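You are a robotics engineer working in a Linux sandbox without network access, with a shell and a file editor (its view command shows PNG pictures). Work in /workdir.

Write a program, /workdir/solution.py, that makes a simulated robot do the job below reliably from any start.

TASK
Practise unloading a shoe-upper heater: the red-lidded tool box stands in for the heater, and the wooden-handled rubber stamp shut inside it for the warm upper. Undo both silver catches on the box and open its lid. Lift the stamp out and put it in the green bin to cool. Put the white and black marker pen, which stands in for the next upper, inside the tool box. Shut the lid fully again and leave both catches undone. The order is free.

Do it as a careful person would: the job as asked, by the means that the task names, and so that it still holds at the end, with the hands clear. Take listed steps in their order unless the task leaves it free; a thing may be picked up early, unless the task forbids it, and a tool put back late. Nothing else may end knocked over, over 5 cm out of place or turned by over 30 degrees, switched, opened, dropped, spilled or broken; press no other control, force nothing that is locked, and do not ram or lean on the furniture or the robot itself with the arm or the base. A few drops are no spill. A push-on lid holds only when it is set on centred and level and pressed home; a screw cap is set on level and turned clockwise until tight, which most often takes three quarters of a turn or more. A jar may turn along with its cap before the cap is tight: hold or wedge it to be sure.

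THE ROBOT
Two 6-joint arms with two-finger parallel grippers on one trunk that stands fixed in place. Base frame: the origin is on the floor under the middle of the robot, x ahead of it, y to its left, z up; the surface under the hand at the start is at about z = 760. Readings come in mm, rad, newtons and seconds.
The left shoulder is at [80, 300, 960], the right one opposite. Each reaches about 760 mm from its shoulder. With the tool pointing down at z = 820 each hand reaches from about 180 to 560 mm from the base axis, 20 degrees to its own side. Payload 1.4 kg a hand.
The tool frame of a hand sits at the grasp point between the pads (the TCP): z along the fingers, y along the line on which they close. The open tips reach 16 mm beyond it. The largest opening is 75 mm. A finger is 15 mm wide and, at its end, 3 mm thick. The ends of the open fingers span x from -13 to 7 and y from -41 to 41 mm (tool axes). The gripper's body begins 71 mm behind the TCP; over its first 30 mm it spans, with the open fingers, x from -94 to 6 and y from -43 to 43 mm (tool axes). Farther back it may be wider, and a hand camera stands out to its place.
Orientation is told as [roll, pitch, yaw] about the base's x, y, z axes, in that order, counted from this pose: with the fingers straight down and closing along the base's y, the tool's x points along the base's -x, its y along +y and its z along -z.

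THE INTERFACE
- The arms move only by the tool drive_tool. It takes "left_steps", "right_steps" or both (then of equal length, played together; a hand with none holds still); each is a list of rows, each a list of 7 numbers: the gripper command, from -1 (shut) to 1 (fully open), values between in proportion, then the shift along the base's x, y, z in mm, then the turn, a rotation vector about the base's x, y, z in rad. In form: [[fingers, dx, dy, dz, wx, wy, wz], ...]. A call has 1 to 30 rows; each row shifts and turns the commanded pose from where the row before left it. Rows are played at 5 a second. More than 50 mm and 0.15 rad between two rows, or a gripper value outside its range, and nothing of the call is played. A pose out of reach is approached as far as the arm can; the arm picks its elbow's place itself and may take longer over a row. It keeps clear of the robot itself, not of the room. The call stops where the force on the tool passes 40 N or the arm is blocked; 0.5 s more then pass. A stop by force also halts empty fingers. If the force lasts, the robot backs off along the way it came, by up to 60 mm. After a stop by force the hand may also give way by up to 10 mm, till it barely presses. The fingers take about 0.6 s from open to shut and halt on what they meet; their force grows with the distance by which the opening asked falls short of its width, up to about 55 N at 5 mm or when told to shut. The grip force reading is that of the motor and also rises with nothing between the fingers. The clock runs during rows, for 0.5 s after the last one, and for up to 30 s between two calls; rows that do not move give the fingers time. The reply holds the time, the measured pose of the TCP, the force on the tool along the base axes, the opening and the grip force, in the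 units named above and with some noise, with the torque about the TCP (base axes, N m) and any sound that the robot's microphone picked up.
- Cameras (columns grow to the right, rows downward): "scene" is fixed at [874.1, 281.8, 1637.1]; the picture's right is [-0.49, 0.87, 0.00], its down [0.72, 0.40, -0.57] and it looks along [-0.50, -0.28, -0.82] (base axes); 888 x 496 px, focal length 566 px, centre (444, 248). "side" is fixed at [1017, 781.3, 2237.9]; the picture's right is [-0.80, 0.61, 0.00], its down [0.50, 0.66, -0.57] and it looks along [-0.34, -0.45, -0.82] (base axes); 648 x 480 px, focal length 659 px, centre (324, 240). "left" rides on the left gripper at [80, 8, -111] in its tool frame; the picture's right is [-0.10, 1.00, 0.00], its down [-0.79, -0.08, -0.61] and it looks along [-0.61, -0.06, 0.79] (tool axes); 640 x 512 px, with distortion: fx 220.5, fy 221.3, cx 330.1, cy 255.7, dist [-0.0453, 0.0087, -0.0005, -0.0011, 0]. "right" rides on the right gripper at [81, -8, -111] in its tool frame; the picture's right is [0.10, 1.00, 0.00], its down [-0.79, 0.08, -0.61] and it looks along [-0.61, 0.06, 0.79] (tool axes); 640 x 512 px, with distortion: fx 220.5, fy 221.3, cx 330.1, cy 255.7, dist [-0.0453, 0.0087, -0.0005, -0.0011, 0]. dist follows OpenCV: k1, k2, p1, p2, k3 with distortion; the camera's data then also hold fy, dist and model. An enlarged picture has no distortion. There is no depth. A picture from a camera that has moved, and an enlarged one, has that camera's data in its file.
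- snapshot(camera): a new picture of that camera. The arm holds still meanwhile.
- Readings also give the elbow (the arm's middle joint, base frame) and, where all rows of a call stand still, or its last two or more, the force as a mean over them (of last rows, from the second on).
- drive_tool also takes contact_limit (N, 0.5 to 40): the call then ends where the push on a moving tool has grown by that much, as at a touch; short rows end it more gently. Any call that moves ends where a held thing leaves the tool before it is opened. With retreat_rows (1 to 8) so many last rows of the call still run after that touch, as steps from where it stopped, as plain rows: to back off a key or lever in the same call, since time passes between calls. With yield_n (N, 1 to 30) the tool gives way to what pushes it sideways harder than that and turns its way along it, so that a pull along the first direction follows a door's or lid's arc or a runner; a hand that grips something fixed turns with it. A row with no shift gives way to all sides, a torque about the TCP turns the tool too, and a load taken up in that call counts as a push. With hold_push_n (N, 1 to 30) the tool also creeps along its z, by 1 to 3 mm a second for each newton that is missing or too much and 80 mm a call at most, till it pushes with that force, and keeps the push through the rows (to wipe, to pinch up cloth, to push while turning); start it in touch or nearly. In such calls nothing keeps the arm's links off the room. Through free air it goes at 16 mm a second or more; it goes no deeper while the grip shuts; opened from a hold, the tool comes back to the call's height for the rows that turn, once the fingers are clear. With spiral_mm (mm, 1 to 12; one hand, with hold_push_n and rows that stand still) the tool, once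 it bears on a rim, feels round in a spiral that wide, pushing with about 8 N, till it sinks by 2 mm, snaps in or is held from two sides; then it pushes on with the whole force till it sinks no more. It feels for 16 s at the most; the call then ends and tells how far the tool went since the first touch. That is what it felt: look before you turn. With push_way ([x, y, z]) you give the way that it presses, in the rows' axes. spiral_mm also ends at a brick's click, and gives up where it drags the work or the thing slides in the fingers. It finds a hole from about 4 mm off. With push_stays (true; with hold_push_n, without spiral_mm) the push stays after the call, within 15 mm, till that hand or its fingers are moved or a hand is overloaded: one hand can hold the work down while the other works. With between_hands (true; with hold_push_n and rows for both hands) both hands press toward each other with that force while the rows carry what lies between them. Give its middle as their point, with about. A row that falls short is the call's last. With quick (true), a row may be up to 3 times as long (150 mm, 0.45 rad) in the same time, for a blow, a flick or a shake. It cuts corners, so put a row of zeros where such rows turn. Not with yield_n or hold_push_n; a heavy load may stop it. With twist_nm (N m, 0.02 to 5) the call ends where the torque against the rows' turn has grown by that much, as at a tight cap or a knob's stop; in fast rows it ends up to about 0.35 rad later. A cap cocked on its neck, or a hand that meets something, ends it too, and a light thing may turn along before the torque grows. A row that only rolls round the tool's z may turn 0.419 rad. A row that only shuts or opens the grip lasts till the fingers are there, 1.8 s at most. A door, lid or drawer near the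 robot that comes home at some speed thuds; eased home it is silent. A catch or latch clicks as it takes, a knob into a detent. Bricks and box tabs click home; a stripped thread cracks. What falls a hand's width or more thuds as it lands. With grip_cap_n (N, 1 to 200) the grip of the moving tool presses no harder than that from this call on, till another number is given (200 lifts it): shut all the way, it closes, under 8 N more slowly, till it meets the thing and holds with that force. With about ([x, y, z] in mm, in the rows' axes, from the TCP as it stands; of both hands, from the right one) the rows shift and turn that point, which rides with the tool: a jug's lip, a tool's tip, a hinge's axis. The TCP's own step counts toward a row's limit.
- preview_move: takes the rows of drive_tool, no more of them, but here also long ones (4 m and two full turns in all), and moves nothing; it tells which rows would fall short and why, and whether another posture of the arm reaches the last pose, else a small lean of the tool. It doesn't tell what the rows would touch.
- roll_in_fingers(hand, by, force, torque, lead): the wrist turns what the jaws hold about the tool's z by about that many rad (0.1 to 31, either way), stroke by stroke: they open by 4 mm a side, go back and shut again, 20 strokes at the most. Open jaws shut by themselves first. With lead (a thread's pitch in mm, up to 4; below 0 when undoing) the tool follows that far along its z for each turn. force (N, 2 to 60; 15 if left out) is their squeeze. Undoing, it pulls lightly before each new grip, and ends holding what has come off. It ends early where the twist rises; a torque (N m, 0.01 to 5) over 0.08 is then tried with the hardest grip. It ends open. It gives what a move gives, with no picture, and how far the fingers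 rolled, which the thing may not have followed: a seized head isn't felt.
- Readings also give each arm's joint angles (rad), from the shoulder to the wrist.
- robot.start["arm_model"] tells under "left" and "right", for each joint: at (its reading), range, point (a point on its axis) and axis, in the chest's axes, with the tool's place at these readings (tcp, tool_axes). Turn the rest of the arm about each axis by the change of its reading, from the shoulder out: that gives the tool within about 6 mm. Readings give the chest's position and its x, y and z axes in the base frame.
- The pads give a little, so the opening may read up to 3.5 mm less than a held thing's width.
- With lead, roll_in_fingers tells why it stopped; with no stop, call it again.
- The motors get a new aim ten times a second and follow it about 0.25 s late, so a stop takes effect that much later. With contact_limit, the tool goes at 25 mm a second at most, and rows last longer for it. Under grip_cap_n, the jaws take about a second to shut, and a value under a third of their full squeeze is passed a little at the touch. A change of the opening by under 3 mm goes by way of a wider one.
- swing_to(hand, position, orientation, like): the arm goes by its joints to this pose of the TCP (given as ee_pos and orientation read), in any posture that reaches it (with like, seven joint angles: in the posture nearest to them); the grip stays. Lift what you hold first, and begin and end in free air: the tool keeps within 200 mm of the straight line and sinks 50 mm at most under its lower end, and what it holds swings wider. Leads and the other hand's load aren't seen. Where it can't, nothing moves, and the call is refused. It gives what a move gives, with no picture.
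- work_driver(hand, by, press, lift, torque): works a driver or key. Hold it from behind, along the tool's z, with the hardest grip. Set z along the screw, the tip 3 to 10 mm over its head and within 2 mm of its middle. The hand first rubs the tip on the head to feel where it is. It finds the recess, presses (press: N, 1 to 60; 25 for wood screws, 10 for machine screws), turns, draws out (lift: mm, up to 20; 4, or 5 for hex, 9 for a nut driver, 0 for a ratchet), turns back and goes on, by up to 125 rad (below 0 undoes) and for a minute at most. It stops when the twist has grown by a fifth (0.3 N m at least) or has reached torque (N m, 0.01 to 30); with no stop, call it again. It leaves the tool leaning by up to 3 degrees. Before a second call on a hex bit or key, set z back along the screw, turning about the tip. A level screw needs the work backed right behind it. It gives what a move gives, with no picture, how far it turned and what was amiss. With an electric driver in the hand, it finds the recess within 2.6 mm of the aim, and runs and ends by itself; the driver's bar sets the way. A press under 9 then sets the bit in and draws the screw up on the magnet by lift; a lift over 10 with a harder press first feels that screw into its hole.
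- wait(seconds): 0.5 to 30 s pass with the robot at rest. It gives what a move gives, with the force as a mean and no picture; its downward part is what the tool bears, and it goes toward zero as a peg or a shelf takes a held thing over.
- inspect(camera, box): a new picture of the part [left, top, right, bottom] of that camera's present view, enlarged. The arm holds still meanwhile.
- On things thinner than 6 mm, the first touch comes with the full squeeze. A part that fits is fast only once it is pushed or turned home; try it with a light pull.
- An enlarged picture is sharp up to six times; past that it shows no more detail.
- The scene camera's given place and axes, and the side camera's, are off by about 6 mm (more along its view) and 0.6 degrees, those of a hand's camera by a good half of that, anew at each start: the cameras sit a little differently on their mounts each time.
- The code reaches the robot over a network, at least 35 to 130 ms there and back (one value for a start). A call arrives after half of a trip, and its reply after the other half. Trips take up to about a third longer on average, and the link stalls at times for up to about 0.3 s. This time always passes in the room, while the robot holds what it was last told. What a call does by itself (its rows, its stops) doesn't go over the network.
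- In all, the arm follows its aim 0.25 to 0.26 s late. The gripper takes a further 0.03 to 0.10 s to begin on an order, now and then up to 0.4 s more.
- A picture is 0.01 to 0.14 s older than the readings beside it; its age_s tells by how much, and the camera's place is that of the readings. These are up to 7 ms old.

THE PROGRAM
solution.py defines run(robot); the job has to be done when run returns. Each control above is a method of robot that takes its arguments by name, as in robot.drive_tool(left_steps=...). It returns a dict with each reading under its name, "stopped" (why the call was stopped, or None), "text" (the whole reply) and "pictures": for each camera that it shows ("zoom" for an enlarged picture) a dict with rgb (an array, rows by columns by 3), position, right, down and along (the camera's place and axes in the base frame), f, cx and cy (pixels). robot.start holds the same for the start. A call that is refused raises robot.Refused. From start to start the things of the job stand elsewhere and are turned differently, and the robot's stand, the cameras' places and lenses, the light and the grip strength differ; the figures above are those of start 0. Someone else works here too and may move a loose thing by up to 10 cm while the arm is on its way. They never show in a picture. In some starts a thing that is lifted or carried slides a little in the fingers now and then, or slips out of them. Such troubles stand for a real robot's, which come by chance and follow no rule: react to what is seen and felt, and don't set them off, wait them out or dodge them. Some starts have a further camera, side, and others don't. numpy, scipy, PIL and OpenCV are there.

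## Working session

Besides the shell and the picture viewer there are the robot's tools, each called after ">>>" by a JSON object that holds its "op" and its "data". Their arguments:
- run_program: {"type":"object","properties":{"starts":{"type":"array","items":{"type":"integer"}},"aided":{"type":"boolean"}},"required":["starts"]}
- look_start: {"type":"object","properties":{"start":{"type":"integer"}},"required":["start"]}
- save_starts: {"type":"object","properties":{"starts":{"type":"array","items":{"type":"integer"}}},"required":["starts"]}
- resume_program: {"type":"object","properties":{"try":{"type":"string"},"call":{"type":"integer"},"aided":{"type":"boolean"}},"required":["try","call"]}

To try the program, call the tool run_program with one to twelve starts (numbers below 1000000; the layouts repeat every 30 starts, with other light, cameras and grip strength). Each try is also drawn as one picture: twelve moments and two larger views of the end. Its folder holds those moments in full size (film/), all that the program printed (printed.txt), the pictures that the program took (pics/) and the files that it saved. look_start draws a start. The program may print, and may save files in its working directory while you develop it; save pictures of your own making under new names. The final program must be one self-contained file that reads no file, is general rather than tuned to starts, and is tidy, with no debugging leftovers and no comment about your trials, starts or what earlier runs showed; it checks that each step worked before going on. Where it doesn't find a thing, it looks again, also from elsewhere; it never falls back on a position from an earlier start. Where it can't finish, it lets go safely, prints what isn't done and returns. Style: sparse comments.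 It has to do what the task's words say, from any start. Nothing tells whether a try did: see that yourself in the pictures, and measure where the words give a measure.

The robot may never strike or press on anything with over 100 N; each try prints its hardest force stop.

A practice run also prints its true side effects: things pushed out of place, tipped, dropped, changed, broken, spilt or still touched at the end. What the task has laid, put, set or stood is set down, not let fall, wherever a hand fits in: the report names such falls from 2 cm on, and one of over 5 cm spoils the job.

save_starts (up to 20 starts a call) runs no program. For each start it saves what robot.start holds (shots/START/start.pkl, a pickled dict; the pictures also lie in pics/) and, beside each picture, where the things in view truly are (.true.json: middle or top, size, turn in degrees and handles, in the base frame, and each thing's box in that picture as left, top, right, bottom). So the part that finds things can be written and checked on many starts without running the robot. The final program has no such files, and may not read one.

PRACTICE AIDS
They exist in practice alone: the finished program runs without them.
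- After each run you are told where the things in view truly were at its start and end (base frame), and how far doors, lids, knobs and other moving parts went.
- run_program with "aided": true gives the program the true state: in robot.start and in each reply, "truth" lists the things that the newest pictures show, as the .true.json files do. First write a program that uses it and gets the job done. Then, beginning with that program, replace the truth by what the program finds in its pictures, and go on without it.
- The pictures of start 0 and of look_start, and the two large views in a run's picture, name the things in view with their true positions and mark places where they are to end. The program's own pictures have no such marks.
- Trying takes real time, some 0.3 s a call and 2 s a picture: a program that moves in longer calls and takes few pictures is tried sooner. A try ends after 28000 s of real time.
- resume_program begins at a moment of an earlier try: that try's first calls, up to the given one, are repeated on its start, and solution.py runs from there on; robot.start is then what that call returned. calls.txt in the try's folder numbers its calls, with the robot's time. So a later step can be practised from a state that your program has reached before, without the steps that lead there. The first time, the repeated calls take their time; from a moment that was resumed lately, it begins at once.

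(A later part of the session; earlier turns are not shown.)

```bash
cd /workdir && cat src/job.py src/dbg.py src/scene.py
```

```text
class Job:
    """Each task picks its next step from what is seen and held, so that a failed step is simply made up for."""

    def __init__(self, robot):
        self.scene = Scene(robot)
        self.rig = self.scene.rig
        self.surveyed = False

    def holder(self):
        """The hand that still holds something; an empty one is opened."""
        rig = self.rig
        for hand, held in rig.held.items():
            if held and not grips(rig, hand, held.shape):
                self.scene.lose(held.shape, rig.tool(hand))
                rig.held[hand] = None
            if not rig.held[hand] and rig.asked[hand] < FULL_OPENING:
                rig.set_fingers(hand, FULL_OPENING)
        return next((hand for hand in SIDE if rig.held[hand]), None)

    def undo_catches(self):
        for x in CATCH_X[::-1]:
            undo_catch(self.scene, x)

    def open_box(self):
        self.undo_catches()
        open_lid(self.scene)

    def pen_cost(self, lid):
        return min(option[0].min() for option in grasp_options(self.scene, PEN, lid))

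    def look_round(self, holder):
        if not self.surveyed:
            self.scene.survey()
            self.surveyed = True
        if self.scene.where[BIN] is None:
            self.scene.seek(BIN)
        return True

    def lay_pen_ready(self, holder):
        """Moves the pen if the open lid would be in the way of grasping it."""
        scene = self.scene
        if holder:
            put(scene, holder, on_bench)
        elif scene.where[PEN] is None:
            scene.seek(PEN)
        elif scene.lid_is_open or scene.pen_is_in_box() or self.pen_cost(LID_OPEN) < self.pen_cost(0) + 2:
            return True
        else:
            pick(scene, PEN)

    def unload(self, holder):
        scene = self.scene
        if holder:
            put(scene, holder, in_bin)
        elif scene.set_down[STAMP] and scene.stamp_is_in_bin():
            return True
        elif not scene.lid_is_open:
            self.open_box()
        elif scene.where[STAMP] is None:
            scene.seek(STAMP)
        else:
            pick(scene, STAMP)

    def load(self, holder):
        scene = self.scene
        if scene.set_down[PEN] and scene.pen_is_in_box():
            return True
        elif not scene.lid_is_open:
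            if self.lay_pen_ready(holder):
                self.open_box()
        elif holder == "right":
            pass_pen(scene, holder)
        elif holder:
            put(scene, holder, in_box)
        elif scene.where[PEN] is None:
            scene.seek(PEN)
        elif np.isinf(self.pen_cost(LID_OPEN)) and not scene.pen_is_in_box():
            shut_lid(scene)
        else:
            pick(scene, PEN)

    def close_box(self, holder):
        if self.scene.lid_is_open:
            shut_lid(self.scene)
        self.undo_catches()
        return True

    def let_go(self, holder):
        if not holder:
            return True
        put(self.scene, holder, on_bench)

    def stand_clear(self, holder):
        for hand in SIDE:
            self.scene.swing(hand, REST)
        return True

    def attempt(self, task, step):
        """Repeats a step until it tells that its task is done, or has failed too often."""
        if skipped(task): return True
        troubles = 0
        for _ in range(25):
            try:
                checkpoint(self, task)
                if step(self.holder()):
                    return True
            except (Trouble, self.rig.robot.Refused) as trouble:
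                print(f"While {task}: {trouble}.")
                note("TROUBLE", trouble)
                troubles += 1
                if troubles == 5:
                    break
        print(f"Not done: {task}.")
        return False

    def work(self):
        if self.attempt("finding the tool box and the green bin", self.look_round):
            for task, step in (("laying the marker pen within reach", self.lay_pen_ready),
                               ("moving the stamp from the tool box to the green bin", self.unload),
                               ("putting the marker pen in the tool box", self.load),
                               ("shutting the lid with both catches undone", self.close_box)):
                if not self.attempt(task, step) and not self.attempt("setting down what is held", self.let_go):
                    print("Not done: the rest of the job.")
                    return
        else:
            print("Not done: the whole job.")
        self.attempt("taking the hands clear", self.stand_clear)
import pickle, time
np.set_printoptions(precision=1, suppress=True, linewidth=170)
DBG = dict(views=[], calls=[], truth={}, out=open('notes.txt', 'w'), n=0)
def note(*a, level=1, view=None, camera=None, rig=None, cand=None):
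    if view is not None:
        DBG['views'].append(dict(n=DBG['n'], camera=camera, T=view.T.copy(), box=rig.belief.box, lid=rig.belief.lid, fitted=getattr(view,'fitted',None),
            q={h: rig.joints(h) for h in SIDE}, op={h: rig.opening(h) for h in SIDE}, load={h: bulk_of(rig.held[h]) for h in SIDE}))
        return
    print(DBG['n'], *a, file=DBG['out'], flush=True)
    if level < 1: print(*a)
class Recorder:
    def __init__(s, robot):
        s.r = robot; s.start = robot.start; s.Refused = robot.Refused; s.keep('start', {}, robot.start)
    def keep(s, name, kw, o):
        for t in o.get('truth', []): DBG['truth'][t['name']] = t
        c = {k: v for k, v in o.items() if k != 'pictures'}
        c['pictures'] = {k: {a: b for a, b in p.items() if a != 'rgb'} for k, p in o.get('pictures', {}).items()}
        DBG['calls'].append((name, kw, c))
        if o.get('heard'): note('heard', o['heard'])
        if o.get('stopped'): note('stopped', o['stopped'])
    def __getattr__(s, name):
        def f(**kw):
            o = getattr(s.r, name)(**kw); DBG['n'] += 1; s.keep(name, kw, o); return o
        return f
def dump():
    pickle.dump({k: DBG[k] for k in ('views', 'calls')}, open('log.pkl', 'wb'))
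TN = {'marker pen': 'marker pen', 'stamp': 'rubber stamp', 'green bin': 'counting bin'}
def off(scene, shape):
    T = scene.where[shape]; t = DBG['truth'].get(TN[shape.name])
    if T is None: return None
    s = f"{apply(inverse(scene.box), T[:3, 3])} up {T[2,2]:.1f}"
    if t: s += f" err {T[:3, 3] - t['centre']} yaw {(np.degrees(np.arctan2(T[1, 0], T[0, 0])) - t['yaw'] + 90) % 180 - 90:.0f}"
    return s
def truth(scene):
    T = DBG['truth']; b = scene.box
    s = f"box {b[:2, 3]} {np.degrees(np.arctan2(b[1, 0], b[0, 0])):.1f}"
    if 'tool box lid' in T and 'tool box' in T:
        a = np.radians(T['tool box']['yaw']); p = np.array(T['tool box lid']['pivot'])[:2] - 106 * np.array([-np.sin(a), np.cos(a)])
        s += f" true {p} {T['tool box']['yaw']} " + str([T[n]['now'] for n in ['left tool box catch', 'right tool box catch', 'tool box lid'] if n in T])
    return s
def note_lid(st, tag):
    rig, h = st.rig, st.hand
    if DBG.get('lidpics'): rig.robot.snapshot(camera='scene')
    T = inverse(st.scene.box) @ rig.tool(h); tip = apply(T, [0, -np.sign(T[2, 1]) * rig.opening(h) / 2, 16]); e = tip - st.depth() * T[:3, 2] - HINGE
    note('@', tag, 'tip', tip, 'depth', st.depth(), f'a {np.degrees(np.arctan2(e[2], -e[1])):.1f}', 'lag', (rig.lag(h) @ st.scene.box[:3, :3])[1:], rig.opening(h), truth(st.scene) if DBG.get('lidpics') else '')
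BYSHAPE = ('where', 'lost_at', 'set_down')
class Done(BaseException): pass
def skipped(task):
    if DBG.get('resume') not in (None, task): return True
    DBG['resume'] = None
def checkpoint(job, task):
    DBG['task'] = task; checkpoint0(job); DBG['steps'] -= 1
    if DBG['steps'] < 0: raise Done
def checkpoint0(job):
    rig, sc = job.rig, job.scene; r = rig.robot
    st = dict(n=DBG['n'], task=DBG['task'], job={k: v for k, v in job.__dict__.items() if k not in ('rig', 'scene')},
              scene={k: v for k, v in sc.__dict__.items() if k not in ('rig', 'belief', 'bench_views') + BYSHAPE}, byshape={k: {s.name: T for s, T in getattr(sc, k).items()} for k in BYSHAPE},
              rig={k: v for k, v in rig.__dict__.items() if k not in ('belief', 'robot', 'held', 'now')}, now={k: v for k, v in rig.now.items() if k != 'pictures'},
              held={h: v and (v.shape.name, *v[1:]) for h, v in rig.held.items()}, belief=rig.belief.__dict__)
    pickle.dump(st, open(f"{DBG['n']}.ckpt", 'wb')); note('== checkpoint')
    if getattr(sc, 'bench_views', None) and not DBG.get('bv'): DBG['bv'] = 1; pickle.dump([v.__dict__ for v in sc.bench_views], open('bv.pkl', 'wb'))
def restore(robot, folder, n):
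    import os
    st = pickle.load(open(f'/workdir/runs/{folder}/{n}.ckpt', 'rb')); S = {s.name: s for s in (PEN, STAMP, BIN)}
    r = Recorder(robot); r.start = dict(st['now'], pictures={c: None for c in st['rig']['fixed_cameras']}); job = Job(r); DBG['n'] = n
    job.__dict__.update(st['job']); job.scene.__dict__.update(st['scene']); job.rig.__dict__.update(st['rig']); job.rig.belief.__dict__.update(st['belief'])
    for a, d in st['byshape'].items(): setattr(job.scene, a, {S[k]: T for k, T in d.items()})
    DBG['resume'] = st['task']; job.rig.held = {h: v and Held(S[v[0]], *v[1:]) for h, v in st['held'].items()}
    if os.path.exists(f'/workdir/runs/{folder}/bv.pkl'):
        for d in pickle.load(open(f'/workdir/runs/{folder}/bv.pkl', 'rb')):
            v = View.__new__(View); v.__dict__.update(d); job.scene.bench_views.append(v)
    return job
POSTURES = np.random.default_rng(2).uniform([-0.4, -0.4, 0.6, -1.3, 0.7, -1.7], [1.1, 1.3, 2.6, 1.4, 2.4, 1.7], (60000, 6))
GAZE = unit([0, -0.4, 1])
# Places to look from and at, in the box's frame.
BOX_SIGHTS = [("left", [-60, -260, 380], [0, 0, 150]), ("left", [200, -260, 330], [0, 0, 150])]
BENCH_SIGHTS = [("right", [380, -60, 330], [240, 0, 40]), ("right", [310, 130, 330], [200, 130, 30])]
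MORE_SIGHTS = [("right", [220, 150, 340], [120, 200, 0]), ("right", [330, 20, 230], [340, 80, 0]),
               ("left", [30, -110, 330], [10, 10, 20]), ("right", [120, -30, 330], [20, 0, 0]),
               ("left", [150, -230, 250], [180, -130, 0])]


def inside(frame, half, T):
    return T is not None and (np.abs(apply(inverse(frame), T[:3, 3])[:2]) < half).all()


class Scene:
    """What is known of the box and the things round it."""

    def __init__(self, robot):
        self.rig = Rig(robot)
        self.belief = self.rig.belief
        self.where = {PEN: None, STAMP: None, BIN: None}
        self.lost_at = dict.fromkeys(self.where, np.zeros(2))
        self.set_down = {PEN: False, STAMP: False}
        self.bench_views = []

    @property
    def box(self):
        return self.belief.box

    @property
    def lid_is_open(self):
        return self.belief.lid > 1

    def stamp_is_in_bin(self):
        return self.where[BIN] is not None and inside(self.where[BIN], BIN_HALF - 8, self.where[STAMP])

    def pen_is_in_box(self):
        return inside(self.box, BOX_HALF - 8, self.where[PEN])

    def containers(self, lid=None):
        blocks = box_blocks(self.box, self.belief.lid if lid is None else lid)
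        if self.where[BIN] is not None:
            blocks += tub(shifted(self.where[BIN], -UP * BIN_HEIGHT / 2), BIN_HALF, 4, FLOOR, BIN_HEIGHT)
        return blocks

    def space(self, hand, lid=None, without=None, mate_joints=REST):
        """The room for an arm; the cluttered back of the bench counts as solid."""
        blocks, back = self.containers(lid), 290.0
        for shape in (PEN, STAMP):
            T, balls = self.where[shape], shape.balls
            if T is not None:
                back = max(back, apply(inverse(self.box), T[:3, 3])[1] + 70)
                if shape is not without:
                    blocks.append(block(T, (balls[:, :3] - balls[:, 3:]).min(0), (balls[:, :3] + balls[:, 3:]).max(0)))
        blocks.append(block(self.box, [-900, back, 0], [600, 900, 420]))
        return Space(self.rig, hand, blocks, mate_joints)

    def swing(self, hand, q):
        if np.abs(self.rig.joints(hand) - q).max() > 0.03:
            self.space(hand, mate_joints=self.rig.joints(other(hand))).go(q)

    def reach(self, hand, T):
        """Takes one tool to a pose through free air, with the other arm out of the way."""
        self.swing(other(hand), REST)
        self.swing(hand, joints_for(hand, T)[0])

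    def look_from(self, hand, eye, target):
        eye, target = apply(self.box, [eye, target])
        C = tool_pose(hand, POSTURES) @ CAMERA_MOUNT[hand]
        askew = np.arccos((unit(target - C[:, :3, 3]) * (C[:, :3, :3] @ GAZE)).sum(1))
        cost = (np.linalg.norm(C[:, :3, 3] - eye, axis=1) / 60 + (askew / 0.3) ** 2
                + np.linalg.norm((POSTURES - self.rig.joints(hand)) * JOINT_COST, axis=1))
        T = tool_pose(hand, POSTURES[np.argsort(cost)[:1000]])
        cost = self.space(hand).rate(T[:, None], np.sort(cost)[:1000], 45, 35)
        if np.isinf(cost.min()):
            raise Trouble("there is no place to look from")
        self.reach(hand, T[cost.argmin()])
        return self.rig.look(hand)

    def overview(self):
        return [self.rig.look(camera) for camera in self.rig.fixed_cameras]

    def survey(self):
        rig = self.rig
        pictures = rig.robot.start["pictures"]
        place = find_box([View(pictures[camera]) for camera in rig.fixed_cameras])
        if place is None:
            raise Trouble("the tool box can't be seen")
        self.belief.reset("box", place, [15, 15, 0.06])
        for camera in rig.fixed_cameras + list(SIDE):
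            rig.look(camera, pictures[camera])
        self.bench_views = [self.look_from(*sight) for sight in BENCH_SIGHTS]
        for sight in BOX_SIGHTS:
            self.look_from(*sight)
        self.bench_views += self.overview()
        for shape in (BIN, PEN):
            self.where[shape] = self.spot(shape, self.bench_views, apply(self.box, [200, 50, 0]), 350)
            note("survey", shape.name, off(self, shape))

    def spot(self, shape, views, middle, reach):
        blocks = box_blocks(self.box, self.belief.lid) if shape is BIN else self.containers()
        return find(shape, views, blocks + TRUNK, middle, reach, self.where[shape])

    def lose(self, shape, T):
        self.where[shape], self.lost_at[shape] = None, apply(inverse(self.box), T[:3, 3])[:2]

    def seek(self, shape):
        """Looks for a thing from one place after another, beginning where it was lost."""
        for sight in sorted(BENCH_SIGHTS + MORE_SIGHTS, key=lambda sight: np.linalg.norm(sight[2][:2] - self.lost_at[shape])):
            views = [self.look_from(*sight), self.rig.look("scene")]
            self.where[shape] = self.spot(shape, views, apply(self.box, [150, 30, 0]), 420)
            note("seek", shape.name, off(self, shape))
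            if self.where[shape] is not None:
                return
        raise Trouble(f"the {shape.name} can't be found")

    def look_again(self, hand, shapes, forget=True):
        """Finds things anew near where they were; a small one that isn't seen may be forgotten."""
        views = [self.rig.look(hand), self.rig.look("scene")]
        for shape in shapes:
            if self.where[shape] is not None:
                found = self.spot(shape, views, self.where[shape][:3, 3], 140)
                if found is not None:
                    self.where[shape] = found
                elif forget and shape is not BIN:
                    self.lose(shape, self.where[shape])
                note("again", shape.name, found is not None and off(self, shape))

    def bareness(self, points):
        """From 0 to 1, how surely the bench is bare at these points; the pen's own place counts as bare."""
        wood, count = 0.0, 0.05
        for view in self.bench_views:
            pixels = view.project(points)
            shown = view.shows(pixels) & np.isinf(first_hit(self.containers(0), view.eye, unit(points - view.eye)))
            wood, count = wood + shown * woodness(view.sample(pixels)), count + shown
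        return wood / count

    def place_box(self, pictures):
        """Finds the box anew after it may have been shifted."""
        for spread in ([3, 3, 0.012], [15, 15, 0.06]):
            self.belief.loosen("box", spread)
            if [self.rig.look(*shot).fitted for shot in pictures.items()][0]:
                break
        note("place_box", spread, truth(self))

    def read_lid(self, hand):
        """Tells from where the red is whether the lid is open or shut, and places the box anew."""
        pictures = {camera: self.rig.picture(camera) for camera in self.rig.fixed_cameras + [hand]}
        views = [self.rig.look(*shot, False) for shot in pictures.items()]
        red = []
        for angle in (0, LID_OPEN):
            points = apply(self.box @ lid_pose(angle), np.stack(grid(np.arange(-170, 171, 10), np.arange(-90, 50, 10), [155]), 1))
            red.append(np.concatenate([redness(view.sample(view.project(points)))[view.shows(view.project(points))]
                                       for view in views] + [[0]]).mean())
        self.belief.reset("lid", LID_OPEN * (red[1] > red[0]), [0.002])
        note("read_lid", np.round(red, 2).tolist())
        self.place_box(pictures)
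```

```bash
cd /workdir && cat src/carry.py src/grasps.py
```

```text
GRIP_FORCE = 35
STOPS_ABOVE = (0, 32, 90)


def clearance_for(shape):
    return shape.widths[1] + 20


def rate_ways(space, tools, cost):
    """Costs of the ways down to tool poses; those that the hand already stands over come cheaper."""
    moves = ways_up(tools, (8, *STOPS_ABOVE[1:]))
    now = space.rig.tool(space.hand)
    away = np.linalg.norm(moves[:, 1:, :3, 3] - now[:3, 3], axis=-1).min(1) / 30
    away += np.linalg.norm(moves[:, 0, :3, :3] - now[:3, :3], axis=(1, 2)) / 0.4
    return space.rate(moves, np.tile(cost, 2) + np.minimum(away, 1.0), 1, 8)


def grasp_options(scene, shape, lid=None):
    """For each hand: the costs of the grasps on a thing, the hand, the ways down to them and the thing in the tool."""
    grasps, cost, in_tool = GRASPS[shape](scene.where[shape])
    options = []
    for hand in SIDE:
        space = scene.space(hand, lid, shape)
        space.opening, space.load = clearance_for(shape), None
        options.append((rate_ways(space, grasps, cost), hand, ways_up(grasps, STOPS_ABOVE), np.tile(in_tool, (2, 1, 1))))
    return options


def place_option(scene, hand, held, places, cost, lid=None):
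    tools = places @ inverse(held.in_tool)
    space = scene.space(hand, lid, held.shape)
    space.opening, space.load = clearance_for(held.shape) - 8, bulk_of(held)
    return rate_ways(space, tools, cost), hand, ways_up(tools, STOPS_ABOVE)


def in_bin(scene, hand, held, carried):
    x, y = grid([-8, 0, 8], [-24, -12, 0, 12, 24])
    spots = apply(scene.where[BIN], np.c_[x, y, 0 * x + FLOOR - BIN_HEIGHT / 2])
    return place_option(scene, hand, held, *places_for(held, spots, (x / 10) ** 2 + (y / 25) ** 2, carried))


def in_box(scene, hand, held, carried):
    x, y = grid(np.arange(-75, 76, 25), np.arange(-30, 46, 15))
    spots = apply(scene.box, np.c_[x, y, 0 * x + FLOOR])
    return place_option(scene, hand, held, *places_for(held, spots, (x / 200) ** 2 + (y / 100) ** 2, carried))


def on_bench(scene, hand, held, carried):
    """Bare places beside the box that stay within reach when its lid is open."""
    x, y = grid(np.arange(240, 421, 15), np.arange(-90, 226, 15))
    places, cost = places_for(held, apply(scene.box, np.c_[x, y, 0 * x]), np.hypot(x - 290, y - 130) / 100, carried)
    keep = joints_for(hand, places @ inverse(held.in_tool))[1] > 0.15
    places, cost = places[keep], cost[keep]
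    footprint = np.stack(grid(np.linspace(-1.15, 1.15, 9) * held.shape.size, [-24, 0, 24], [0]), 1)
    points = footprint @ np.swapaxes(places[:, :3, :3], 1, 2) + places[:, None, :3, 3]
    points[..., 2] = TABLE_Z
    cost = cost + 12 * (1 - scene.bareness(points)).mean(1)
    return place_option(scene, hand, held, places, cost, LID_OPEN)


def plan_grasp(scene, shape):
    options = grasp_options(scene, shape)
    if shape is STAMP:
        for costs, hand, ways, in_tool in options:
            onward, total = {}, np.full(len(costs), np.inf)
            for k in np.argsort(costs):
                if costs[k] >= total.min() or len(onward) > 15:
                    break
                lie = tuple(in_tool[k, :3, 2].round(2) + 0.0)
                if lie not in onward:
                    onward[lie] = in_bin(scene, hand, Held(shape, in_tool[k]), scene.where[shape][:3, :3])[0].min() - 1
                total[k] = costs[k] + onward[lie]
            costs[:] = total
    if all(np.isinf(option[0].min()) for option in options):
        scene.lose(shape, scene.where[shape])
    k, hand, ways, in_tool = cheapest(options, f"the {shape.name} can't be grasped where it lies")
    note("   grasp", hand, k, in_tool[k, :3, 3], "z", ways[k, 0, :3, 2] @ scene.box[:3, :3] * 10, "y", ways[k, 0, :3, 1] @ scene.box[:3, :3] * 10)
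    return hand, ways[k], in_tool[k]


def approach(scene, plan, shapes):
    """Brings a hand down a planned way to its last stop, looking and planning anew at each."""
    stop = None
    for _ in range(7):
        hand, way, *rest = plan()
        shift, angle = gap_between(scene.rig.tool(hand), way[stop or 2])
        stop = stop - 1 if stop and shift < 22 and angle < 0.3 else 2
        if stop == 0:
            scene.rig.settle(hand, way[1])
            return (hand, way, *rest)
        if stop == 1:
            if not scene.rig.held[hand]:
                scene.rig.set_fingers(hand, clearance_for(shapes[-1]))
            scene.rig.glide(hand, way[1], 15)
        else:
            scene.reach(hand, way[2])
        scene.look_again(hand, shapes, forget=stop == 2)
        if scene.where[shapes[-1]] is None:
            raise Trouble(f"the {shapes[-1].name} is no longer where it was")
    raise Trouble(f"the hand doesn't get over the {shapes[-1].name}")


def grips(rig, hand, shape):
    return shape.widths[0] < rig.opening(hand) < shape.widths[1]


def pick(scene, shape):
    rig = scene.rig
    hand, way, in_tool = approach(scene, lambda: plan_grasp(scene, shape), (BIN, shape))
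    rig.glide(hand, way[0], 8)
    if scene.where[shape][2, 3] < TABLE_Z + 30:
        rig.track(hand, [shifted(way[0], -2 * UP)], -1.5 * UP)
    else:
        rig.settle(hand, way[0], 2)
    note("down", (rig.tool(hand) - way[0])[:3, 3])
    rig.set_fingers(hand, 0, GRIP_FORCE)
    note("gripped", rig.opening(hand), (rig.tool(hand) - way[0])[:3, 3])
    if not grips(rig, hand, shape):
        rig.set_fingers(hand, clearance_for(shape))
        rig.glide(hand, way[2], 15)
        raise Trouble(f"the grip missed the {shape.name}")
    rig.held[hand], scene.where[shape], scene.set_down[shape] = Held(shape, in_tool), None, False
    rig.glide(hand, way[2], 15)


def put(scene, hand, destination):
    """Sets down what a hand holds, lets go once it bears, and looks where it has come to rest."""
    rig, held = scene.rig, scene.rig.held[hand]
    carried = (rig.tool(hand) @ held.in_tool)[:3, :3]

    def plan():
        k, _, ways = cheapest([destination(scene, hand, held, carried)], f"there is no way to set the {held.shape.name} down")
        note("   place", apply(inverse(scene.box) @ ways[k, 0], held.in_tool[:3, 3]), "z", ways[k, 0, :3, 2] @ scene.box[:3, :3] * 10, "y", ways[k, 0, :3, 1] @ scene.box[:3, :3] * 10)
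        return hand, ways[k]

    _, way = approach(scene, plan, (BIN,))
    rig.glide(hand, way[0], 8)
    rig.track(hand, [shifted(way[0], -3 * UP)], -1.0 * UP)
    note("set down", (rig.tool(hand) - way[0])[:3, 3], rig.lag(hand))
    if rig.tool(hand)[2, 3] > way[0, 2, 3] + 18:
        rig.glide(hand, way[2], 15)
        raise Trouble(f"the {held.shape.name} met something on its way down")
    rig.set_fingers(hand, 0, 5)
    rig.release(hand, clearance_for(held.shape) - 8)
    scene.where[held.shape], scene.set_down[held.shape] = way[0] @ held.in_tool, True
    rig.glide(hand, way[2], 12)
    rig.set_fingers(hand, FULL_OPENING)
    scene.look_again(hand, (BIN, held.shape))


def plan_handover(scene, giver):
    """Poses of both tools with the pen between them over the box, and the pen's pose in the taker."""
    taker, in_giver = other(giver), scene.rig.held[giver].in_tool
    along, pitch, lean, flip = grid(np.arange(-48, 49, 8), [10, 20], [-125, -105, -90, 90, 105, 125], [0, 180])
    takes = on_pen(along, np.where(flip, 1, -1) * pitch, lean, flip, 13)
    given, radii = tool_balls(30)[:, :3], tool_balls(30)[:, 3]
    room = np.array([(np.linalg.norm(apply(in_giver @ T, tool_balls(50)[:, :3])[:, None] - given, axis=-1)
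                      - radii[:, None] - radii).min() for T in takes])
    cost = (along / 40) ** 2 + ((np.abs(lean) - 90) / 40) ** 2 + np.where(room > 6, np.maximum(16 - room, 0) / 6, np.inf)
    best = [k for side in (-1, 1) for way in (0, 180)
            for k in np.argsort(np.where((np.sign(lean) == side) & (flip == way), cost, np.inf))[:2]]
    k, x, y, z, yaw, rise, roll = grid(best, [60, 130], [-70, -20], [190, 240], np.arange(0, 360, 20),
                                       np.arange(-40, 41, 20), np.arange(-80, 81, 20))
    pens = scene.box @ pose(euler("ZYX", yaw, rise, roll), np.c_[x, y, z])
    moves = {giver: (pens @ inverse(in_giver))[:, None] @ pose(p=np.outer([0, -70], UP)),
             taker: (pens @ takes[k])[:, None] @ pose(p=np.outer([0, -70], UP))}
    cost = cost[k] + (rise / 60) ** 2 + (z - 190) / 100
    for hand in SIDE:
        q, slack = joints_for(hand, moves[hand])
        cost = np.where(slack.min(1) > 0.15, cost + np.linalg.norm((q[:, 0] - REST) * JOINT_COST, axis=1), np.inf)
    picks = np.argsort(cost)[:600]
    cost = cost[picks] + sum(scene.space(hand).rate(moves[hand][picks], np.zeros(len(picks)), 25, 25) for hand in SIDE)
    for n in picks[np.argsort(cost)[:np.isfinite(cost).sum()]]:
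        (a, ra), (b, rb) = (arm_balls(hand, joints_for(hand, moves[hand][n, 0])[0], 30) for hand in SIDE)
        if (np.linalg.norm(a[FINGERS:, None] - b[FINGERS:], axis=-1) - ra[FINGERS:, None] - rb[FINGERS:]).min() > 20:
            note("handover", [v[k[n]] for v in (along, pitch, lean, flip, room.round())], [v[n] for v in (x, y, z, yaw, rise, roll)])
            return moves[giver][n], moves[taker][n], inverse(takes[k[n]]) @ pose(euler("XYZ", lean[k[n]], 0, 0))
    raise Trouble("the hands can't meet to pass the pen")


def pass_pen(scene, giver):
    rig, taker = scene.rig, other(giver)
    (give, give_back), (take, take_back), in_taker = plan_handover(scene, giver)
    scene.reach(giver, give)
    rig.look(giver)
    rig.settle(giver, give)
    scene.swing(taker, joints_for(taker, take_back)[0])
    rig.look(taker)
    rig.set_fingers(taker, 50)
    take = rig.tool(giver) @ inverse(give) @ take
    rig.glide(taker, take)
    rig.settle(taker, take, 2)
    rig.set_fingers(taker, 0, GRIP_FORCE)
    note("taken", rig.opening(taker), rig.opening(giver), rig.lag(taker), rig.lag(giver))
    if not grips(rig, taker, PEN):
        rig.set_fingers(taker, 50)
        rig.glide(taker, take_back, 20)
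        raise Trouble("the other hand missed the pen")
    rig.held[taker] = Held(PEN, in_taker)
    rig.release(giver, 32)
    rig.glide(giver, give_back, 20)
    rig.set_fingers(giver, FULL_OPENING)
TIP = np.array([3.0, 0.0, 16.0])
KNOB = np.array([0.0, 0.0, 23.0])
KNOB_IN_TOOL = np.array([-6.0, 0.0, 1.0])


def with_tip(R, point, tip=TIP):
    return pose(R, point - (R @ np.asarray(tip, float)[..., None])[..., 0])


def euler(order, *degrees):
    angles = np.stack(np.broadcast_arrays(*degrees), -1)
    return Rotation.from_euler(order, angles.reshape(-1, 3), degrees=True).as_matrix().reshape(angles.shape + (3,))


def leaning(tilt, heading, roll=0.0):
    """Tool axes tilted from straight down toward a heading (from +y toward -x), the camera behind unless rolled."""
    return euler("ZXZ", heading, tilt, roll) @ axes(-UP, [-1, 0, 0])


def lowest_fingertip(R, opening):
    return (R @ cuboid([-4, -opening / 2 - 2.5, 16], [6, opening / 2 + 2.5, 16]).T)[..., 2, :].min(-1)


def on_pen(along, pitch, lean, flip, depth=None):
    """Tool poses in the pen's frame; without a depth, the fingertips just clear the bench."""
    R = euler("XYZ", lean, pitch, flip) @ axes(-UP, [0, 1, 0])
    back = (8 + lowest_fingertip(R, 17)) / R[:, 2, 2] if depth is None else np.full(len(R), 16.0 - depth)
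    return pose(R, np.outer(along, [1, 0, 0]) - R[..., 2] * back[:, None])


def pen_grasps(T):
    """Tool poses on a lying pen, their cost, and the pen's pose in the tool once the jaws have turned it square."""
    along, pitch, lean, flip, skew = grid([-45, -22, 0, 22, 45], np.arange(-50, 51, 10), np.arange(-25, 26, 5),
                                          [0, 180], np.arange(-30, 31, 10))
    hold, spot = on_pen(along, pitch, lean, flip), np.outer(along, [1, 0, 0])
    cost = ((np.abs(along) - 20) / 25) ** 2 + (pitch / 60) ** 2 + (lean / 13) ** 2 + (skew / 20) ** 2
    return (T @ with_tip(euler("ZXZ", skew, 0, 0), spot, spot) @ hold, cost,
            inverse(hold) @ pose(euler("XYZ", lean, 0, 0)))


def stamp_grasps(T):
    tilt, heading, roll = grid(np.arange(0, 56, 5), np.arange(0, 360, 10), np.arange(-180, 180, 30))
    R = leaning(tilt, heading, roll)
    knob = apply(T, KNOB)
    grasps = with_tip(R, knob + UP * 3 * (T[2, 2] < 0.7), KNOB_IN_TOOL)
    return grasps, (tilt / 45) ** 2 + (R[:, 2, 1] / 0.5) ** 2, inverse(grasps) @ T


GRASPS = {PEN: pen_grasps, STAMP: stamp_grasps}


def places_for(held, spots, spot_cost, carried):
    """Poses of a held thing, now with the axes carried, when it is set down on spots, and their cost."""
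    leans = np.arange(-30, 31, 10) if held.shape is PEN else [0]
    k, yaw, lean = grid(np.arange(len(spots)), np.arange(0, 360, 7.5), leans)
    R = euler("ZXZ", yaw, lean, 0)
    if held.shape is STAMP:
        up = UP if carried[2, 2] > 0.6 else unit(carried[2] * [1, 1, 0])
        R = R @ axes(up, np.cross(up, [0.3, 0.5, 0.8])).T
    height = -(held.shape.balls[:, :3] @ R[:, 2].T - held.shape.balls[:, 3:]).min(0)
    tools = pose(R) @ inverse(held.in_tool)
    height = np.maximum(height, -tools[:, 2, 3] - lowest_fingertip(tools[:, :3, :3], held.shape.widths[1]))
    return pose(R, spots[k] + np.outer(height, UP)), spot_cost[k] + (lean / 30) ** 2


def ways_up(T, heights):
    """For each pose, first the way straight up from it, then the way back along the fingers."""
    back = UP - (T[:, :3, 2] * [1, 1, 0]) / np.maximum(-T[:, 2:3, 2], 0.6)
    return np.concatenate([np.stack([shifted(T, height * way) for height in heights], 1) for way in (UP, back)])
```

```bash
cd /workdir && cat src/lid.py src/rig.py src/plan.py
```

```text
LID_RADIUS, LID_BALANCE, LID_WEIGHT = 208.0, 70.0, 3.4


def cheapest(options, complaint):
    """Of (costs, ...) tuples, the one with the lowest cost, with that cost's index in place of the costs."""
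    costs, *rest = min(options, key=lambda option: option[0].min())
    note("   cheapest", complaint, [round(float(option[0].min()), 1) for option in options])
    if np.isinf(costs.min()):
        raise Trouble(complaint)
    return (costs.argmin(), *rest)


def catch_is_undone(scene, view, x):
    """Under the rim, a fastened catch shows bright against the dark body."""
    def brightness(across):
        points = np.stack(grid(x + np.array(across), [-104], np.arange(110, 120)), 1)
        return np.median(view.sample(view.project(apply(scene.box, points))).max(-1)) + 5

    contrast = brightness([-8, -4, 0, 4, 8]) / brightness([-32, -28, 28, 32])
    note("catch", x, round(contrast, 2), truth(scene))
    return contrast < 1.4


def undo_catch(scene, x):
    """Presses the catch's tab until it snaps out, then folds the catch down."""
    rig = scene.rig
    tilt, heading = grid([35, 45, 55, 65], np.arange(-30, 31, 10))
    stops = [[x, -150, 200], [x, -121, 158], [x, -121, 142], [x, -160, 160], [x, -127, 138], [x, -142, 104]]
    moves = with_tip(leaning(tilt, heading)[:, None], np.array(stops))
    cost = np.abs(tilt - 45) / 20 + np.abs(heading) / 20
    k, hand = cheapest([(scene.space(hand).rate(scene.box @ moves, cost + 5 * (hand == "right")), hand) for hand in SIDE],
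                       "a catch is out of reach")
    above, over, tab, aside, behind, down = moves[k]
    scene.reach(hand, scene.box @ above)
    if catch_is_undone(scene, rig.look(hand), x):
        return
    rig.set_fingers(hand, 0, 10)
    for aim_y in (0, 3, -3, 5):
        rig.glide(hand, scene.box @ over)
        rig.look(hand)
        rig.settle(hand, scene.box @ shifted(over, [0, aim_y, 0]))
        pressed = scene.box @ shifted(tab, [0, aim_y, 0])
        rig.glide(hand, pressed, 6)
        for force in (3, 5, 6.5, 8, 10, 12):
            rig.track(hand, [pressed], scene.box[:3, :3] @ [0, -0.5 * (force - 3), -force])
            if apply(inverse(scene.box) @ rig.tool(hand), TIP)[1] < -135:
                break
        note(f"snap {force}", apply(inverse(scene.box) @ rig.tool(hand), TIP))
        for T, step in ((aside, 20), (over, 20), (behind, 12), (down, 8), (above, 25)):
            rig.glide(hand, scene.box @ T, step)
        scene.belief.loosen("box", [1, 1, 0.004])
        if catch_is_undone(scene, rig.look(hand), x):
            rig.set_fingers(hand, FULL_OPENING)
            return
    raise Trouble("a catch stays fastened")


def at_lid_edge(grip, angle, depth, opening, tilt=None):
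    """The tool astride the lid's front wall, whose edge lies on the lower pad that far from its tip."""
    x, roll, low_heading, high_heading, high_tilt = grip
    if tilt is None:
        tilt = np.interp(angle, [4, 15, 45, 62, 72, 85], [72, 90, 92, 100, 100, 92])
        tilt = tilt + (high_tilt - 92) * ramp(angle, 85, 105)
    heading = low_heading + (high_heading - low_heading) * ramp(angle, 50, 105)
    R = euler("XZX", tilt - 90, heading, 0) @ leaning(90, 0, roll)
    pad = np.stack(np.broadcast_arrays(0, -np.sign(R[..., 2, 1]) * opening / 2, 16 - depth), -1)
    edge = np.stack(np.broadcast_arrays(x, HINGE[1] - LID_RADIUS, RIM_Z), -1)
    return with_tip(R, apply(lid_pose(np.radians(angle)), edge), pad)


class LidStroke:
    """One hand's way with the lid's edge round the hinge."""

    def __init__(self, scene, places, ends, low_tilt=None):
        self.scene, self.rig = scene, scene.rig
        grips = np.array(grid(places, [90, -90], [-15, 0, 15, 30], np.arange(-20, 41, 10), [72, 80, 88]), float)
        x, roll, low_heading, high_heading, high_tilt = grips
        options = []
        for hand, widest in product(SIDE, ends):
            cost = ((x != 0) + (roll < 0) / 4 + (low_heading / 15) ** 2 + (high_heading / 30) ** 2
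                    + ((high_heading - low_heading) / 30) ** 2 + (high_tilt - 72) / 30 + (105 - widest) / 7)
            for angle, depths, opening, tilt in ((widest, (-25, 28), 45, None), (62, (30,), 20, None), (30, (32,), 75, None),
                                                 (20, (20,), 75, low_tilt), (1, (-30, 10), 75, None)):
                space = scene.space(hand, np.radians(angle))
                space.opening = opening
                moves = np.stack([at_lid_edge(grips, angle, depth, opening, tilt) for depth in depths], 1)
                cost = cost + space.rate(scene.box @ moves, np.where(np.isinf(cost), np.inf, 0), arm_room=3) / 2
            options.append((cost, hand, widest))
        k, self.hand, self.widest = cheapest(options, "the lid is out of reach")
        self.grip = grips[:, k]
        note("stroke", self.hand, self.grip)

    def pose(self, angle, depth, opening=FULL_OPENING, tilt=None, shift=(0, 0, 0)):
        return self.scene.box @ shifted(at_lid_edge(self.grip, angle, depth, opening, tilt), shift)

    def bearing(self, angle, ahead):
        """The force that holds the lid, sloping that much toward the hinge."""
        a = np.radians(angle)
        moment = LID_WEIGHT * np.sin(np.radians(LID_BALANCE) - a)
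        return self.scene.box[:3, :3] @ [0, ahead, 1] * moment / (np.cos(a) + ahead * np.sin(a))

    def carry(self, angle, depth, opening=FULL_OPENING, ahead=0.0, tilt=None, share=1.0):
        """Moves with the lid's edge resting on the lower pad."""
        self.rig.glide(self.hand, self.pose(angle, depth, opening, tilt), 8, share * self.bearing(angle, ahead), opening)
        note_lid(self, ("carry", angle, depth))

    def swing(self, angle, depth):
        """Moves with the lid's wall pinched. A pinch that thins as the wall turns in it stops a move, harmlessly."""
        for _ in range(4):
            try:
                T = self.pose(angle, depth, self.rig.opening(self.hand))
                self.rig.glide(self.hand, T, 6, self.bearing(angle, np.tan(np.radians(angle))))
                note_lid(self, ("swing", angle, depth))
                return
            except Slip:
                continue

    def depth(self):
        """How far from its tip the lower pad meets the arc of the lid's edge."""
        T = inverse(self.scene.box) @ self.rig.tool(self.hand)
        tip = (apply(T, [0, -np.sign(T[2, 1]) * self.rig.opening(self.hand) / 2, 16]) - HINGE)[1:]
        depths = np.arange(0, 70)
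        return depths[np.abs(np.linalg.norm(tip - np.outer(depths, T[1:3, 2]), axis=1) - LID_RADIUS).argmin()]


def open_lid(scene):
    """Lifts the lid on one pad, pinches its wall before it tips over, and lays it back."""
    stroke = LidStroke(scene, [0], [101, 95, 88, 82])
    rig, hand, widest = scene.rig, stroke.hand, stroke.widest
    scene.reach(hand, stroke.pose(0, 0, shift=[0, -38, 27]))
    rig.look(hand)
    rig.glide(hand, stroke.pose(0, 0, shift=[0, -23, -11]))
    rig.look(hand)
    rig.settle(hand, stroke.pose(0, 0, shift=[0, -23, -11]))
    rig.glide(hand, stroke.pose(0, 0, shift=[0, -3, -10]), 6)
    inward = scene.box[:3, :3] @ [0, 1.3, 0]
    rig.track(hand, [stroke.pose(0, 0, shift=[0, -2, -8])], inward)
    rig.track(hand, [stroke.pose(0, 0, shift=[0, -2, z]) for z in (-3, 0)], inward + np.outer([1.5, 3], UP))
    for angle in (4, 10, 20):
        a = np.radians(angle)
        rig.glide(hand, stroke.pose(angle, -1), 10, stroke.bearing(angle, np.tan(a)) + inward * np.cos(a) - 1.3 * UP * np.sin(a))
        note_lid(stroke, ("lift", angle))
        if not -22 < (rig.tool(hand) - stroke.pose(angle, -1))[2, 3] < 11:
            rig.glide(hand, stroke.pose(0, 0, shift=[0, -45, 3.6 * angle - 14]), 15)
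            scene.read_lid(hand)
            raise Trouble("the lid doesn't come up with the finger")
    stroke.carry(32, 14, ahead=0.5)
    for angle, opening, ahead in ((44, 58, 0.3), (54, 40, 0.1), (62, 24, 0)):
        stroke.carry(angle, np.clip(stroke.depth() + 2, 20, 40), opening, ahead)
    depth = np.clip(stroke.depth(), 26, 42)
    rig.set_fingers(hand, 0, 9)
    note_lid(stroke, "pinch")
    for angle in (72, 80, (80 + widest) / 2, widest):
        stroke.swing(angle, np.interp(angle, [80, 100], [depth, 28]))
    rig.set_fingers(hand, 50)
    rig.glide(hand, stroke.pose(widest, -50, 35), 20)
    rig.set_fingers(hand, FULL_OPENING)
    scene.read_lid(hand)
    if not scene.lid_is_open:
        raise Trouble("the lid didn't open")


def shut_lid(scene):
    """Draws the lid over its balance in a pinch, lowers it on one pad and slips that out at the rim."""
    stroke = LidStroke(scene, [0, 20, -20, 65, -65, 155, -155], [105], 55)
    rig, hand = scene.rig, stroke.hand
    at_lip = abs(stroke.grip[0]) < 35
    astride = [0, 0, -14 if at_lip else -18.5]
    scene.reach(hand, stroke.pose(105, -35, 45, shift=astride))
    rig.look(hand)
    rig.set_fingers(hand, 45)
    rig.settle(hand, stroke.pose(105, -35, 45, shift=astride), 3)
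    rig.glide(hand, stroke.pose(105, 25, 45, shift=astride))
    rig.set_fingers(hand, 0, 25)
    note_lid(stroke, "pinch")
    for angle in (100, 94, 86):
        stroke.swing(angle, 23)
    rig.set_fingers(hand, 0, 10)
    for angle in (75, 64, 56, 50):
        stroke.swing(angle, 23)
    rig.track(hand, [rig.tool(hand)], stroke.bearing(45, 0))
    rig.set_fingers(hand, FULL_OPENING)
    note_lid(stroke, "loose")
    # Only a steep pad slides under the edge without dragging the box along.
    for angle, tilt in ((30, 75), (22, 56)):
        stroke.carry(angle, np.clip(stroke.depth(), 25, 65), tilt=tilt)
    stroke.carry(20, 24, tilt=55, ahead=0.2)
    scene.belief.reset("lid", np.radians(20), [0.05])
    scene.place_box({camera: rig.picture(camera) for camera in ("scene", hand)})
    note("half", np.degrees(scene.belief.lid), truth(scene))
    ajar = 2 if at_lip else 1.2
    for angle, depth, tilt in ((14, 12, 58), (6, 8, 65), (ajar, 5, 70)):
        stroke.carry(angle, depth, tilt=tilt)
    for depth in (-7, -14, -22, -32):
        stroke.carry(ajar, depth, tilt=70, share=0.8)
        below = stroke.pose(0, depth + 1, tilt=70, shift=-9 * UP)
        rig.glide(hand, below, 1.5, -0.5 * UP)
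        note_lid(stroke, "down")
        if rig.tool(hand)[2, 3] < below[2, 3] + 6:
            break
    rig.glide(hand, stroke.pose(0, -50), 12)
    scene.read_lid(hand)
    if scene.lid_is_open:
        raise Trouble("the lid didn't shut")
FULL_OPENING = 75.0
FRICTION_LAG = np.radians([0.15, 0.45, 0.45, 0.35, 0.38, 0.3])
JOINT_STIFFNESS = np.array([80e3, 80e3, 80e3, 10e3, 10e3, 10e3])


class Trouble(Exception):
    """A step that didn't work."""


class Slip(Trouble):
    """A move that ended because something left the fingers."""


Held = namedtuple("Held", "shape in_tool")


def bulk_of(held):
    return held and np.c_[apply(held.in_tool, held.shape.balls[:, :3]), held.shape.balls[:, 3]]


def other(hand):
    return "left" if hand == "right" else "right"


def jacobian(hand, q):
    return slopes(lambda x: tool_pose(hand, x)[:3, 3], q)[1]


def gap_between(A, B):
    return np.linalg.norm(A[:3, 3] - B[:3, 3]), np.linalg.norm(turn_of(A[:3, :3] @ B[:3, :3].T))


def poses_between(A, B, step):
    shift, angle = gap_between(A, B)
    spin = turn_of(B[:3, :3] @ A[:3, :3].T)
    t = np.linspace(0, 1, int(max(shift / step, angle / 0.1)) + 2)[1:, None]
    return pose(turn(t * spin) @ A[:3, :3], (1 - t) * A[:3, 3] + t * B[:3, 3])


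def joints_between(hand, a, b, step):
    probe = tool_pose(hand, np.linspace(a, b, 9))
    shift, angle = 8 * np.max([gap_between(A, B) for A, B in zip(probe, probe[1:])], 0)
    return np.linspace(a, b, int(max(shift / step, angle / 0.135)) + 2)[1:]


class Rig:
    """The robot seen through its calibration: it moves to true poses and takes placed pictures."""

    def __init__(self, robot):
        self.robot, self.now = robot, robot.start
        self.belief = Belief()
        self.fixed_cameras = [name for name in ("scene", "side") if name in robot.start["pictures"]]
        self.aim = {hand: self.reading(hand) for hand in SIDE}
        self.asked = {hand: FULL_OPENING for hand in SIDE}
        self.held = {hand: None for hand in SIDE}

    def reading(self, hand):
        return np.delete(self.now[hand + "_joint angles"], 2)

    def opening(self, hand):
        return self.now[hand + "_opening"]

    def tool(self, hand):
        return self.belief.tool(hand, self.reading(hand))

    def joints(self, hand):
        return joints_for(hand, self.tool(hand))[0]

    def lag(self, hand):
        """How far the tool is held off its command."""
        return (tool_pose(hand, self.reading(hand)) - tool_pose(hand, self.aim[hand]))[:3, 3]

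    def play(self, hand, aims, opening=None, **options):
        """Commands joint readings one after another, the fingers going evenly to a new opening."""
        aims = [self.aim[hand], *aims]
        aims = np.vstack([joints_between(hand, a, b, 42) for a, b in zip(aims, aims[1:])])
        opening = self.asked[hand] if opening is None else opening
        fingers = np.linspace(self.asked[hand], opening, len(aims) + 1)[1:] * 2 / FULL_OPENING - 1
        self.asked[hand] = opening
        for first in range(0, len(aims), 30):
            part = aims[first:first + 30]
            T = tool_pose(hand, np.vstack([self.aim[hand], part]))
            rows = np.c_[np.clip(fingers[first:first + 30], -1, 1), np.diff(T[:, :3, 3], axis=0),
                         turn_of(T[1:, :3, :3] @ np.swapaxes(T[:-1, :3, :3], 1, 2))]
            self.now = self.robot.drive_tool(**{hand + "_steps": rows.tolist()}, **options)
            self.aim[hand] = self.reading(hand) if self.now["stopped"] else part[-1]
            if self.now["stopped"]:
                kind = Slip if "left the tool" in self.now["stopped"] else Trouble
                raise kind(f"the {hand} arm was stopped: {self.now['stopped']}")

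    def track(self, hand, poses, push=None, opening=None):
        """Follows true poses, leading by the joints' friction and by the force to push with."""
        targets = np.array([self.belief.reading_for(hand, T) for T in poses])
        lead, aims = np.clip(self.aim[hand] - self.reading(hand), -FRICTION_LAG, FRICTION_LAG), []
        pushes = np.broadcast_to(np.zeros(3) if push is None else push, (len(targets), 3))
        for before, q, force in zip([self.reading(hand), *targets], targets, pushes):
            lead = np.clip(lead + 2 * (q - before), -FRICTION_LAG, FRICTION_LAG)
            aims.append(q + lead + (force @ jacobian(hand, q) / JOINT_STIFFNESS if force.any() else 0))
        self.play(hand, aims, opening)

    def glide(self, hand, T, step=12, push=None, opening=None):
        self.track(hand, poses_between(self.tool(hand), T, step), push, opening)

    def settle(self, hand, T, within=1.5):
        """Works the tool onto a pose in free air."""
        target = self.belief.reading_for(hand, T)
        for _ in range(5):
            if gap_between(self.tool(hand), T)[0] < within:
                break
            miss = target - self.reading(hand)
            lead = self.aim[hand] + miss - target
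            slack = (np.abs(miss) > 0.002) & (lead * np.sign(miss) < 0.6 * FRICTION_LAG)
            lead = np.where(slack, 0.6 * FRICTION_LAG * np.sign(miss), lead)
            self.play(hand, [target + np.clip(lead, -4 * FRICTION_LAG, 4 * FRICTION_LAG)])
        note(f"   settle {_} {gap_between(self.tool(hand), T)[0]:.1f}", level=2)

    def set_fingers(self, hand, opening, force=200):
        self.asked[hand] = opening
        self.play(hand, [self.aim[hand]] * 3, grip_cap_n=force)

    def release(self, hand, opening):
        self.held[hand], self.asked[hand] = None, self.opening(hand)
        self.play(hand, [self.aim[hand]] * 4, opening)

    def look(self, camera, picture=None, calibrate=True):
        """A picture placed by the calibration, which the box and the gripper in it improve."""
        view = View(picture or self.picture(camera))
        if camera in SIDE and self.opening(camera) > FULL_OPENING - 1:
            self.belief.see_gripper(camera, view)
        camera_at = self.belief.camera_model(camera, view, self.reading(camera) if camera in SIDE else None)
        view.T = camera_at(self.belief.x)
        for hand in SIDE:
            hide_arm(view, *arm_balls(hand, self.joints(hand), self.opening(hand), bulk_of(self.held[hand])))
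        view.fitted = calibrate and self.belief.see_box(camera_at, view)
        view.T = camera_at(self.belief.x)
        note(view=view, camera=camera, rig=self)
        return view

    def picture(self, camera):
        return self.robot.snapshot(camera=camera)["pictures"][camera]
TRUNK = [block(pose(), [-70, -450, 700], [185, 450, 872]), block(pose(), [-90, -40, 700], [0, 40, 1900])]
BENCH = block(pose(), [-2000, -2000, 0], [2000, 2000, TABLE_Z])
LOW_CLUTTER = 16.0
REST = np.array([-0.15, -0.15, 1.55, 1.25, np.pi / 2, 0.0])
DETOURS = np.random.default_rng(1).uniform([-0.4, -0.5, 0.7, -0.9, 1.0, -1.6], [1.0, 0.9, 2.3, 1.4, 2.1, 1.6], (500, 6))
JOINT_COST = np.array([1.0, 1.0, 0.8, 0.6, 0.5, 0.25])


def tub(T, half, wall, floor, height):
    (x, y), w = half, wall
    return [block(T, [-x, -y, 0], [x, y, floor]),
            block(T, [-x, -y, 0], [x, w - y, height]), block(T, [-x, y - w, 0], [x, y, height]),
            block(T, [-x, -y, 0], [w - x, y, height]), block(T, [x - w, -y, 0], [x, y, height])]


def box_blocks(box, angle):
    lid = box @ lid_pose(angle)
    return tub(box, BOX_HALF, 10, 4, RIM_Z) + [
        block(lid, [*-BOX_HALF, RIM_Z], [*BOX_HALF, LID_TOP]),
        block(lid, [-86, -13, LID_TOP], [86, 13, 212]),
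        block(lid, [-36, -115, 126], [36, -104, 134]),
        block(box, HINGE - [200, 5, 5], HINGE + [200, 5, 5]),
        *[block(box, [x - 17, -152, 84], [x + 17, -104, 144]) for x in CATCH_X]]


class Space:
    """The room that one arm has among solid blocks and the other arm."""

    def __init__(self, rig, hand, blocks, mate_joints):
        self.rig, self.hand, self.blocks = rig, hand, blocks + TRUNK + [BENCH]
        self.opening, self.load = rig.opening(hand), bulk_of(rig.held[hand])
        centres, radii = arm_balls(other(hand), mate_joints, FULL_OPENING)
        fingers = apply(tool_pose(other(hand), mate_joints), [-10, 0, -25])
        self.mate = np.vstack([np.c_[centres, radii + 25][radii > 20], [*fingers, 105]])

    def gaps(self, q):
        """The room left by the fingers with their load, and by the rest of the arm."""
        centres, radii = arm_balls(self.hand, q, self.opening, self.load)
        gap = distance_to(self.blocks, centres)
        for *centre, radius in self.mate:
            gap = np.minimum(gap, np.linalg.norm(centres - centre, axis=-1) - radius)
        near = FINGERS + (0 if self.load is None else len(self.load))
        gap[..., near:] = np.minimum(gap[..., near:], centres[..., near:, 2] - TABLE_Z - LOW_CLUTTER)
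        return (gap - radii)[..., :near].min(-1), (gap - radii)[..., near:].min(-1)

    def gap(self, q):
        return np.minimum(*self.gaps(q))

    def passes(self, a, b, margin):
        q = np.linspace(a, b, int(np.abs((b - a) * JOINT_COST).sum() / 0.05) + 3)
        gap = self.gap(q)
        gone = np.r_[0, np.cumsum(np.linalg.norm(np.diff(tool_pose(self.hand, q)[:, :3, 3], axis=0), axis=1))]
        needed = np.minimum(gap[0] + 0.12 * gone, gap[-1] + 0.12 * (gone[-1] - gone)) - 4
        return (gap >= np.minimum(needed, margin)).all()

    def route(self, start, goal, margin=35):
        """The shortest clear way through a fixed cloud of postures, checked lazily."""
        if self.passes(start, goal, margin):
            return [goal]
        ends = tool_pose(self.hand, np.array([start, goal]))[:, None]
        ways = np.array([up * UP - back * ends[..., :3, 2] for up in (0, 50, 120) for back in (0, 50, 120)][1:])
        near, slack = joints_for(self.hand, shifted(ends, ways).reshape(-1, 4, 4))
        nodes = np.vstack([start, goal, near[slack > 0.03], DETOURS[self.gap(DETOURS) > margin + 15]])
        cost = np.linalg.norm((nodes[:, None] - nodes) * JOINT_COST, axis=-1) + 0.15
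        cleared = set()
        for _ in range(400):
            before = csgraph.dijkstra(cost, indices=1, return_predecessors=True)[1]
            way = [0]
            while way[-1] != 1 and before[way[-1]] >= 0:
                way.append(before[way[-1]])
            for leg in set(zip(way, way[1:])) - cleared:
                if self.passes(nodes[leg[0]], nodes[leg[1]], margin):
                    cleared.add(leg)
                else:
                    cost[leg] = cost[leg[::-1]] = 0
            if way[-1] == 1 and cleared.issuperset(zip(way, way[1:])):
                return list(nodes[way[1:]])
        raise Trouble(f"the {self.hand} arm has no clear way")

    def go(self, goal):
        way = [self.rig.joints(self.hand)]
        way += self.route(way[0], goal)
        q = np.vstack([joints_between(self.hand, a, b, 30) for a, b in zip(way, way[1:])])
        self.rig.track(self.hand, tool_pose(self.hand, q))

    def rate(self, moves, cost, finger_room=-np.inf, arm_room=12):
        """The cost of each series of tool poses, raised where reach or room is short; only the cheapest are finite."""
        q, slack = joints_for(self.hand, moves)
        slack = slack.min(-1)
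        cost = np.where(slack > 0.06, cost + 4 * np.maximum(0.25 - slack, 0), np.inf)
        order, batch = np.argsort(cost)[:np.isfinite(cost).sum()], 1200 // moves.shape[1]
        total = np.full(len(cost), np.inf)
        for picks in (order[k:k + batch] for k in range(0, len(order), batch)):
            if cost[picks[0]] > total.min() + 1:
                break
            fingers, arm = (gap.min(-1) for gap in self.gaps(q[picks]))
            tight = np.maximum(arm_room + 20 - arm, 0) / 15 + np.maximum(finger_room + 8 - fingers, 0) / 8
            total[picks] = np.where((fingers > finger_room) & (arm > arm_room), cost[picks] + tight, np.inf)
        return total
```

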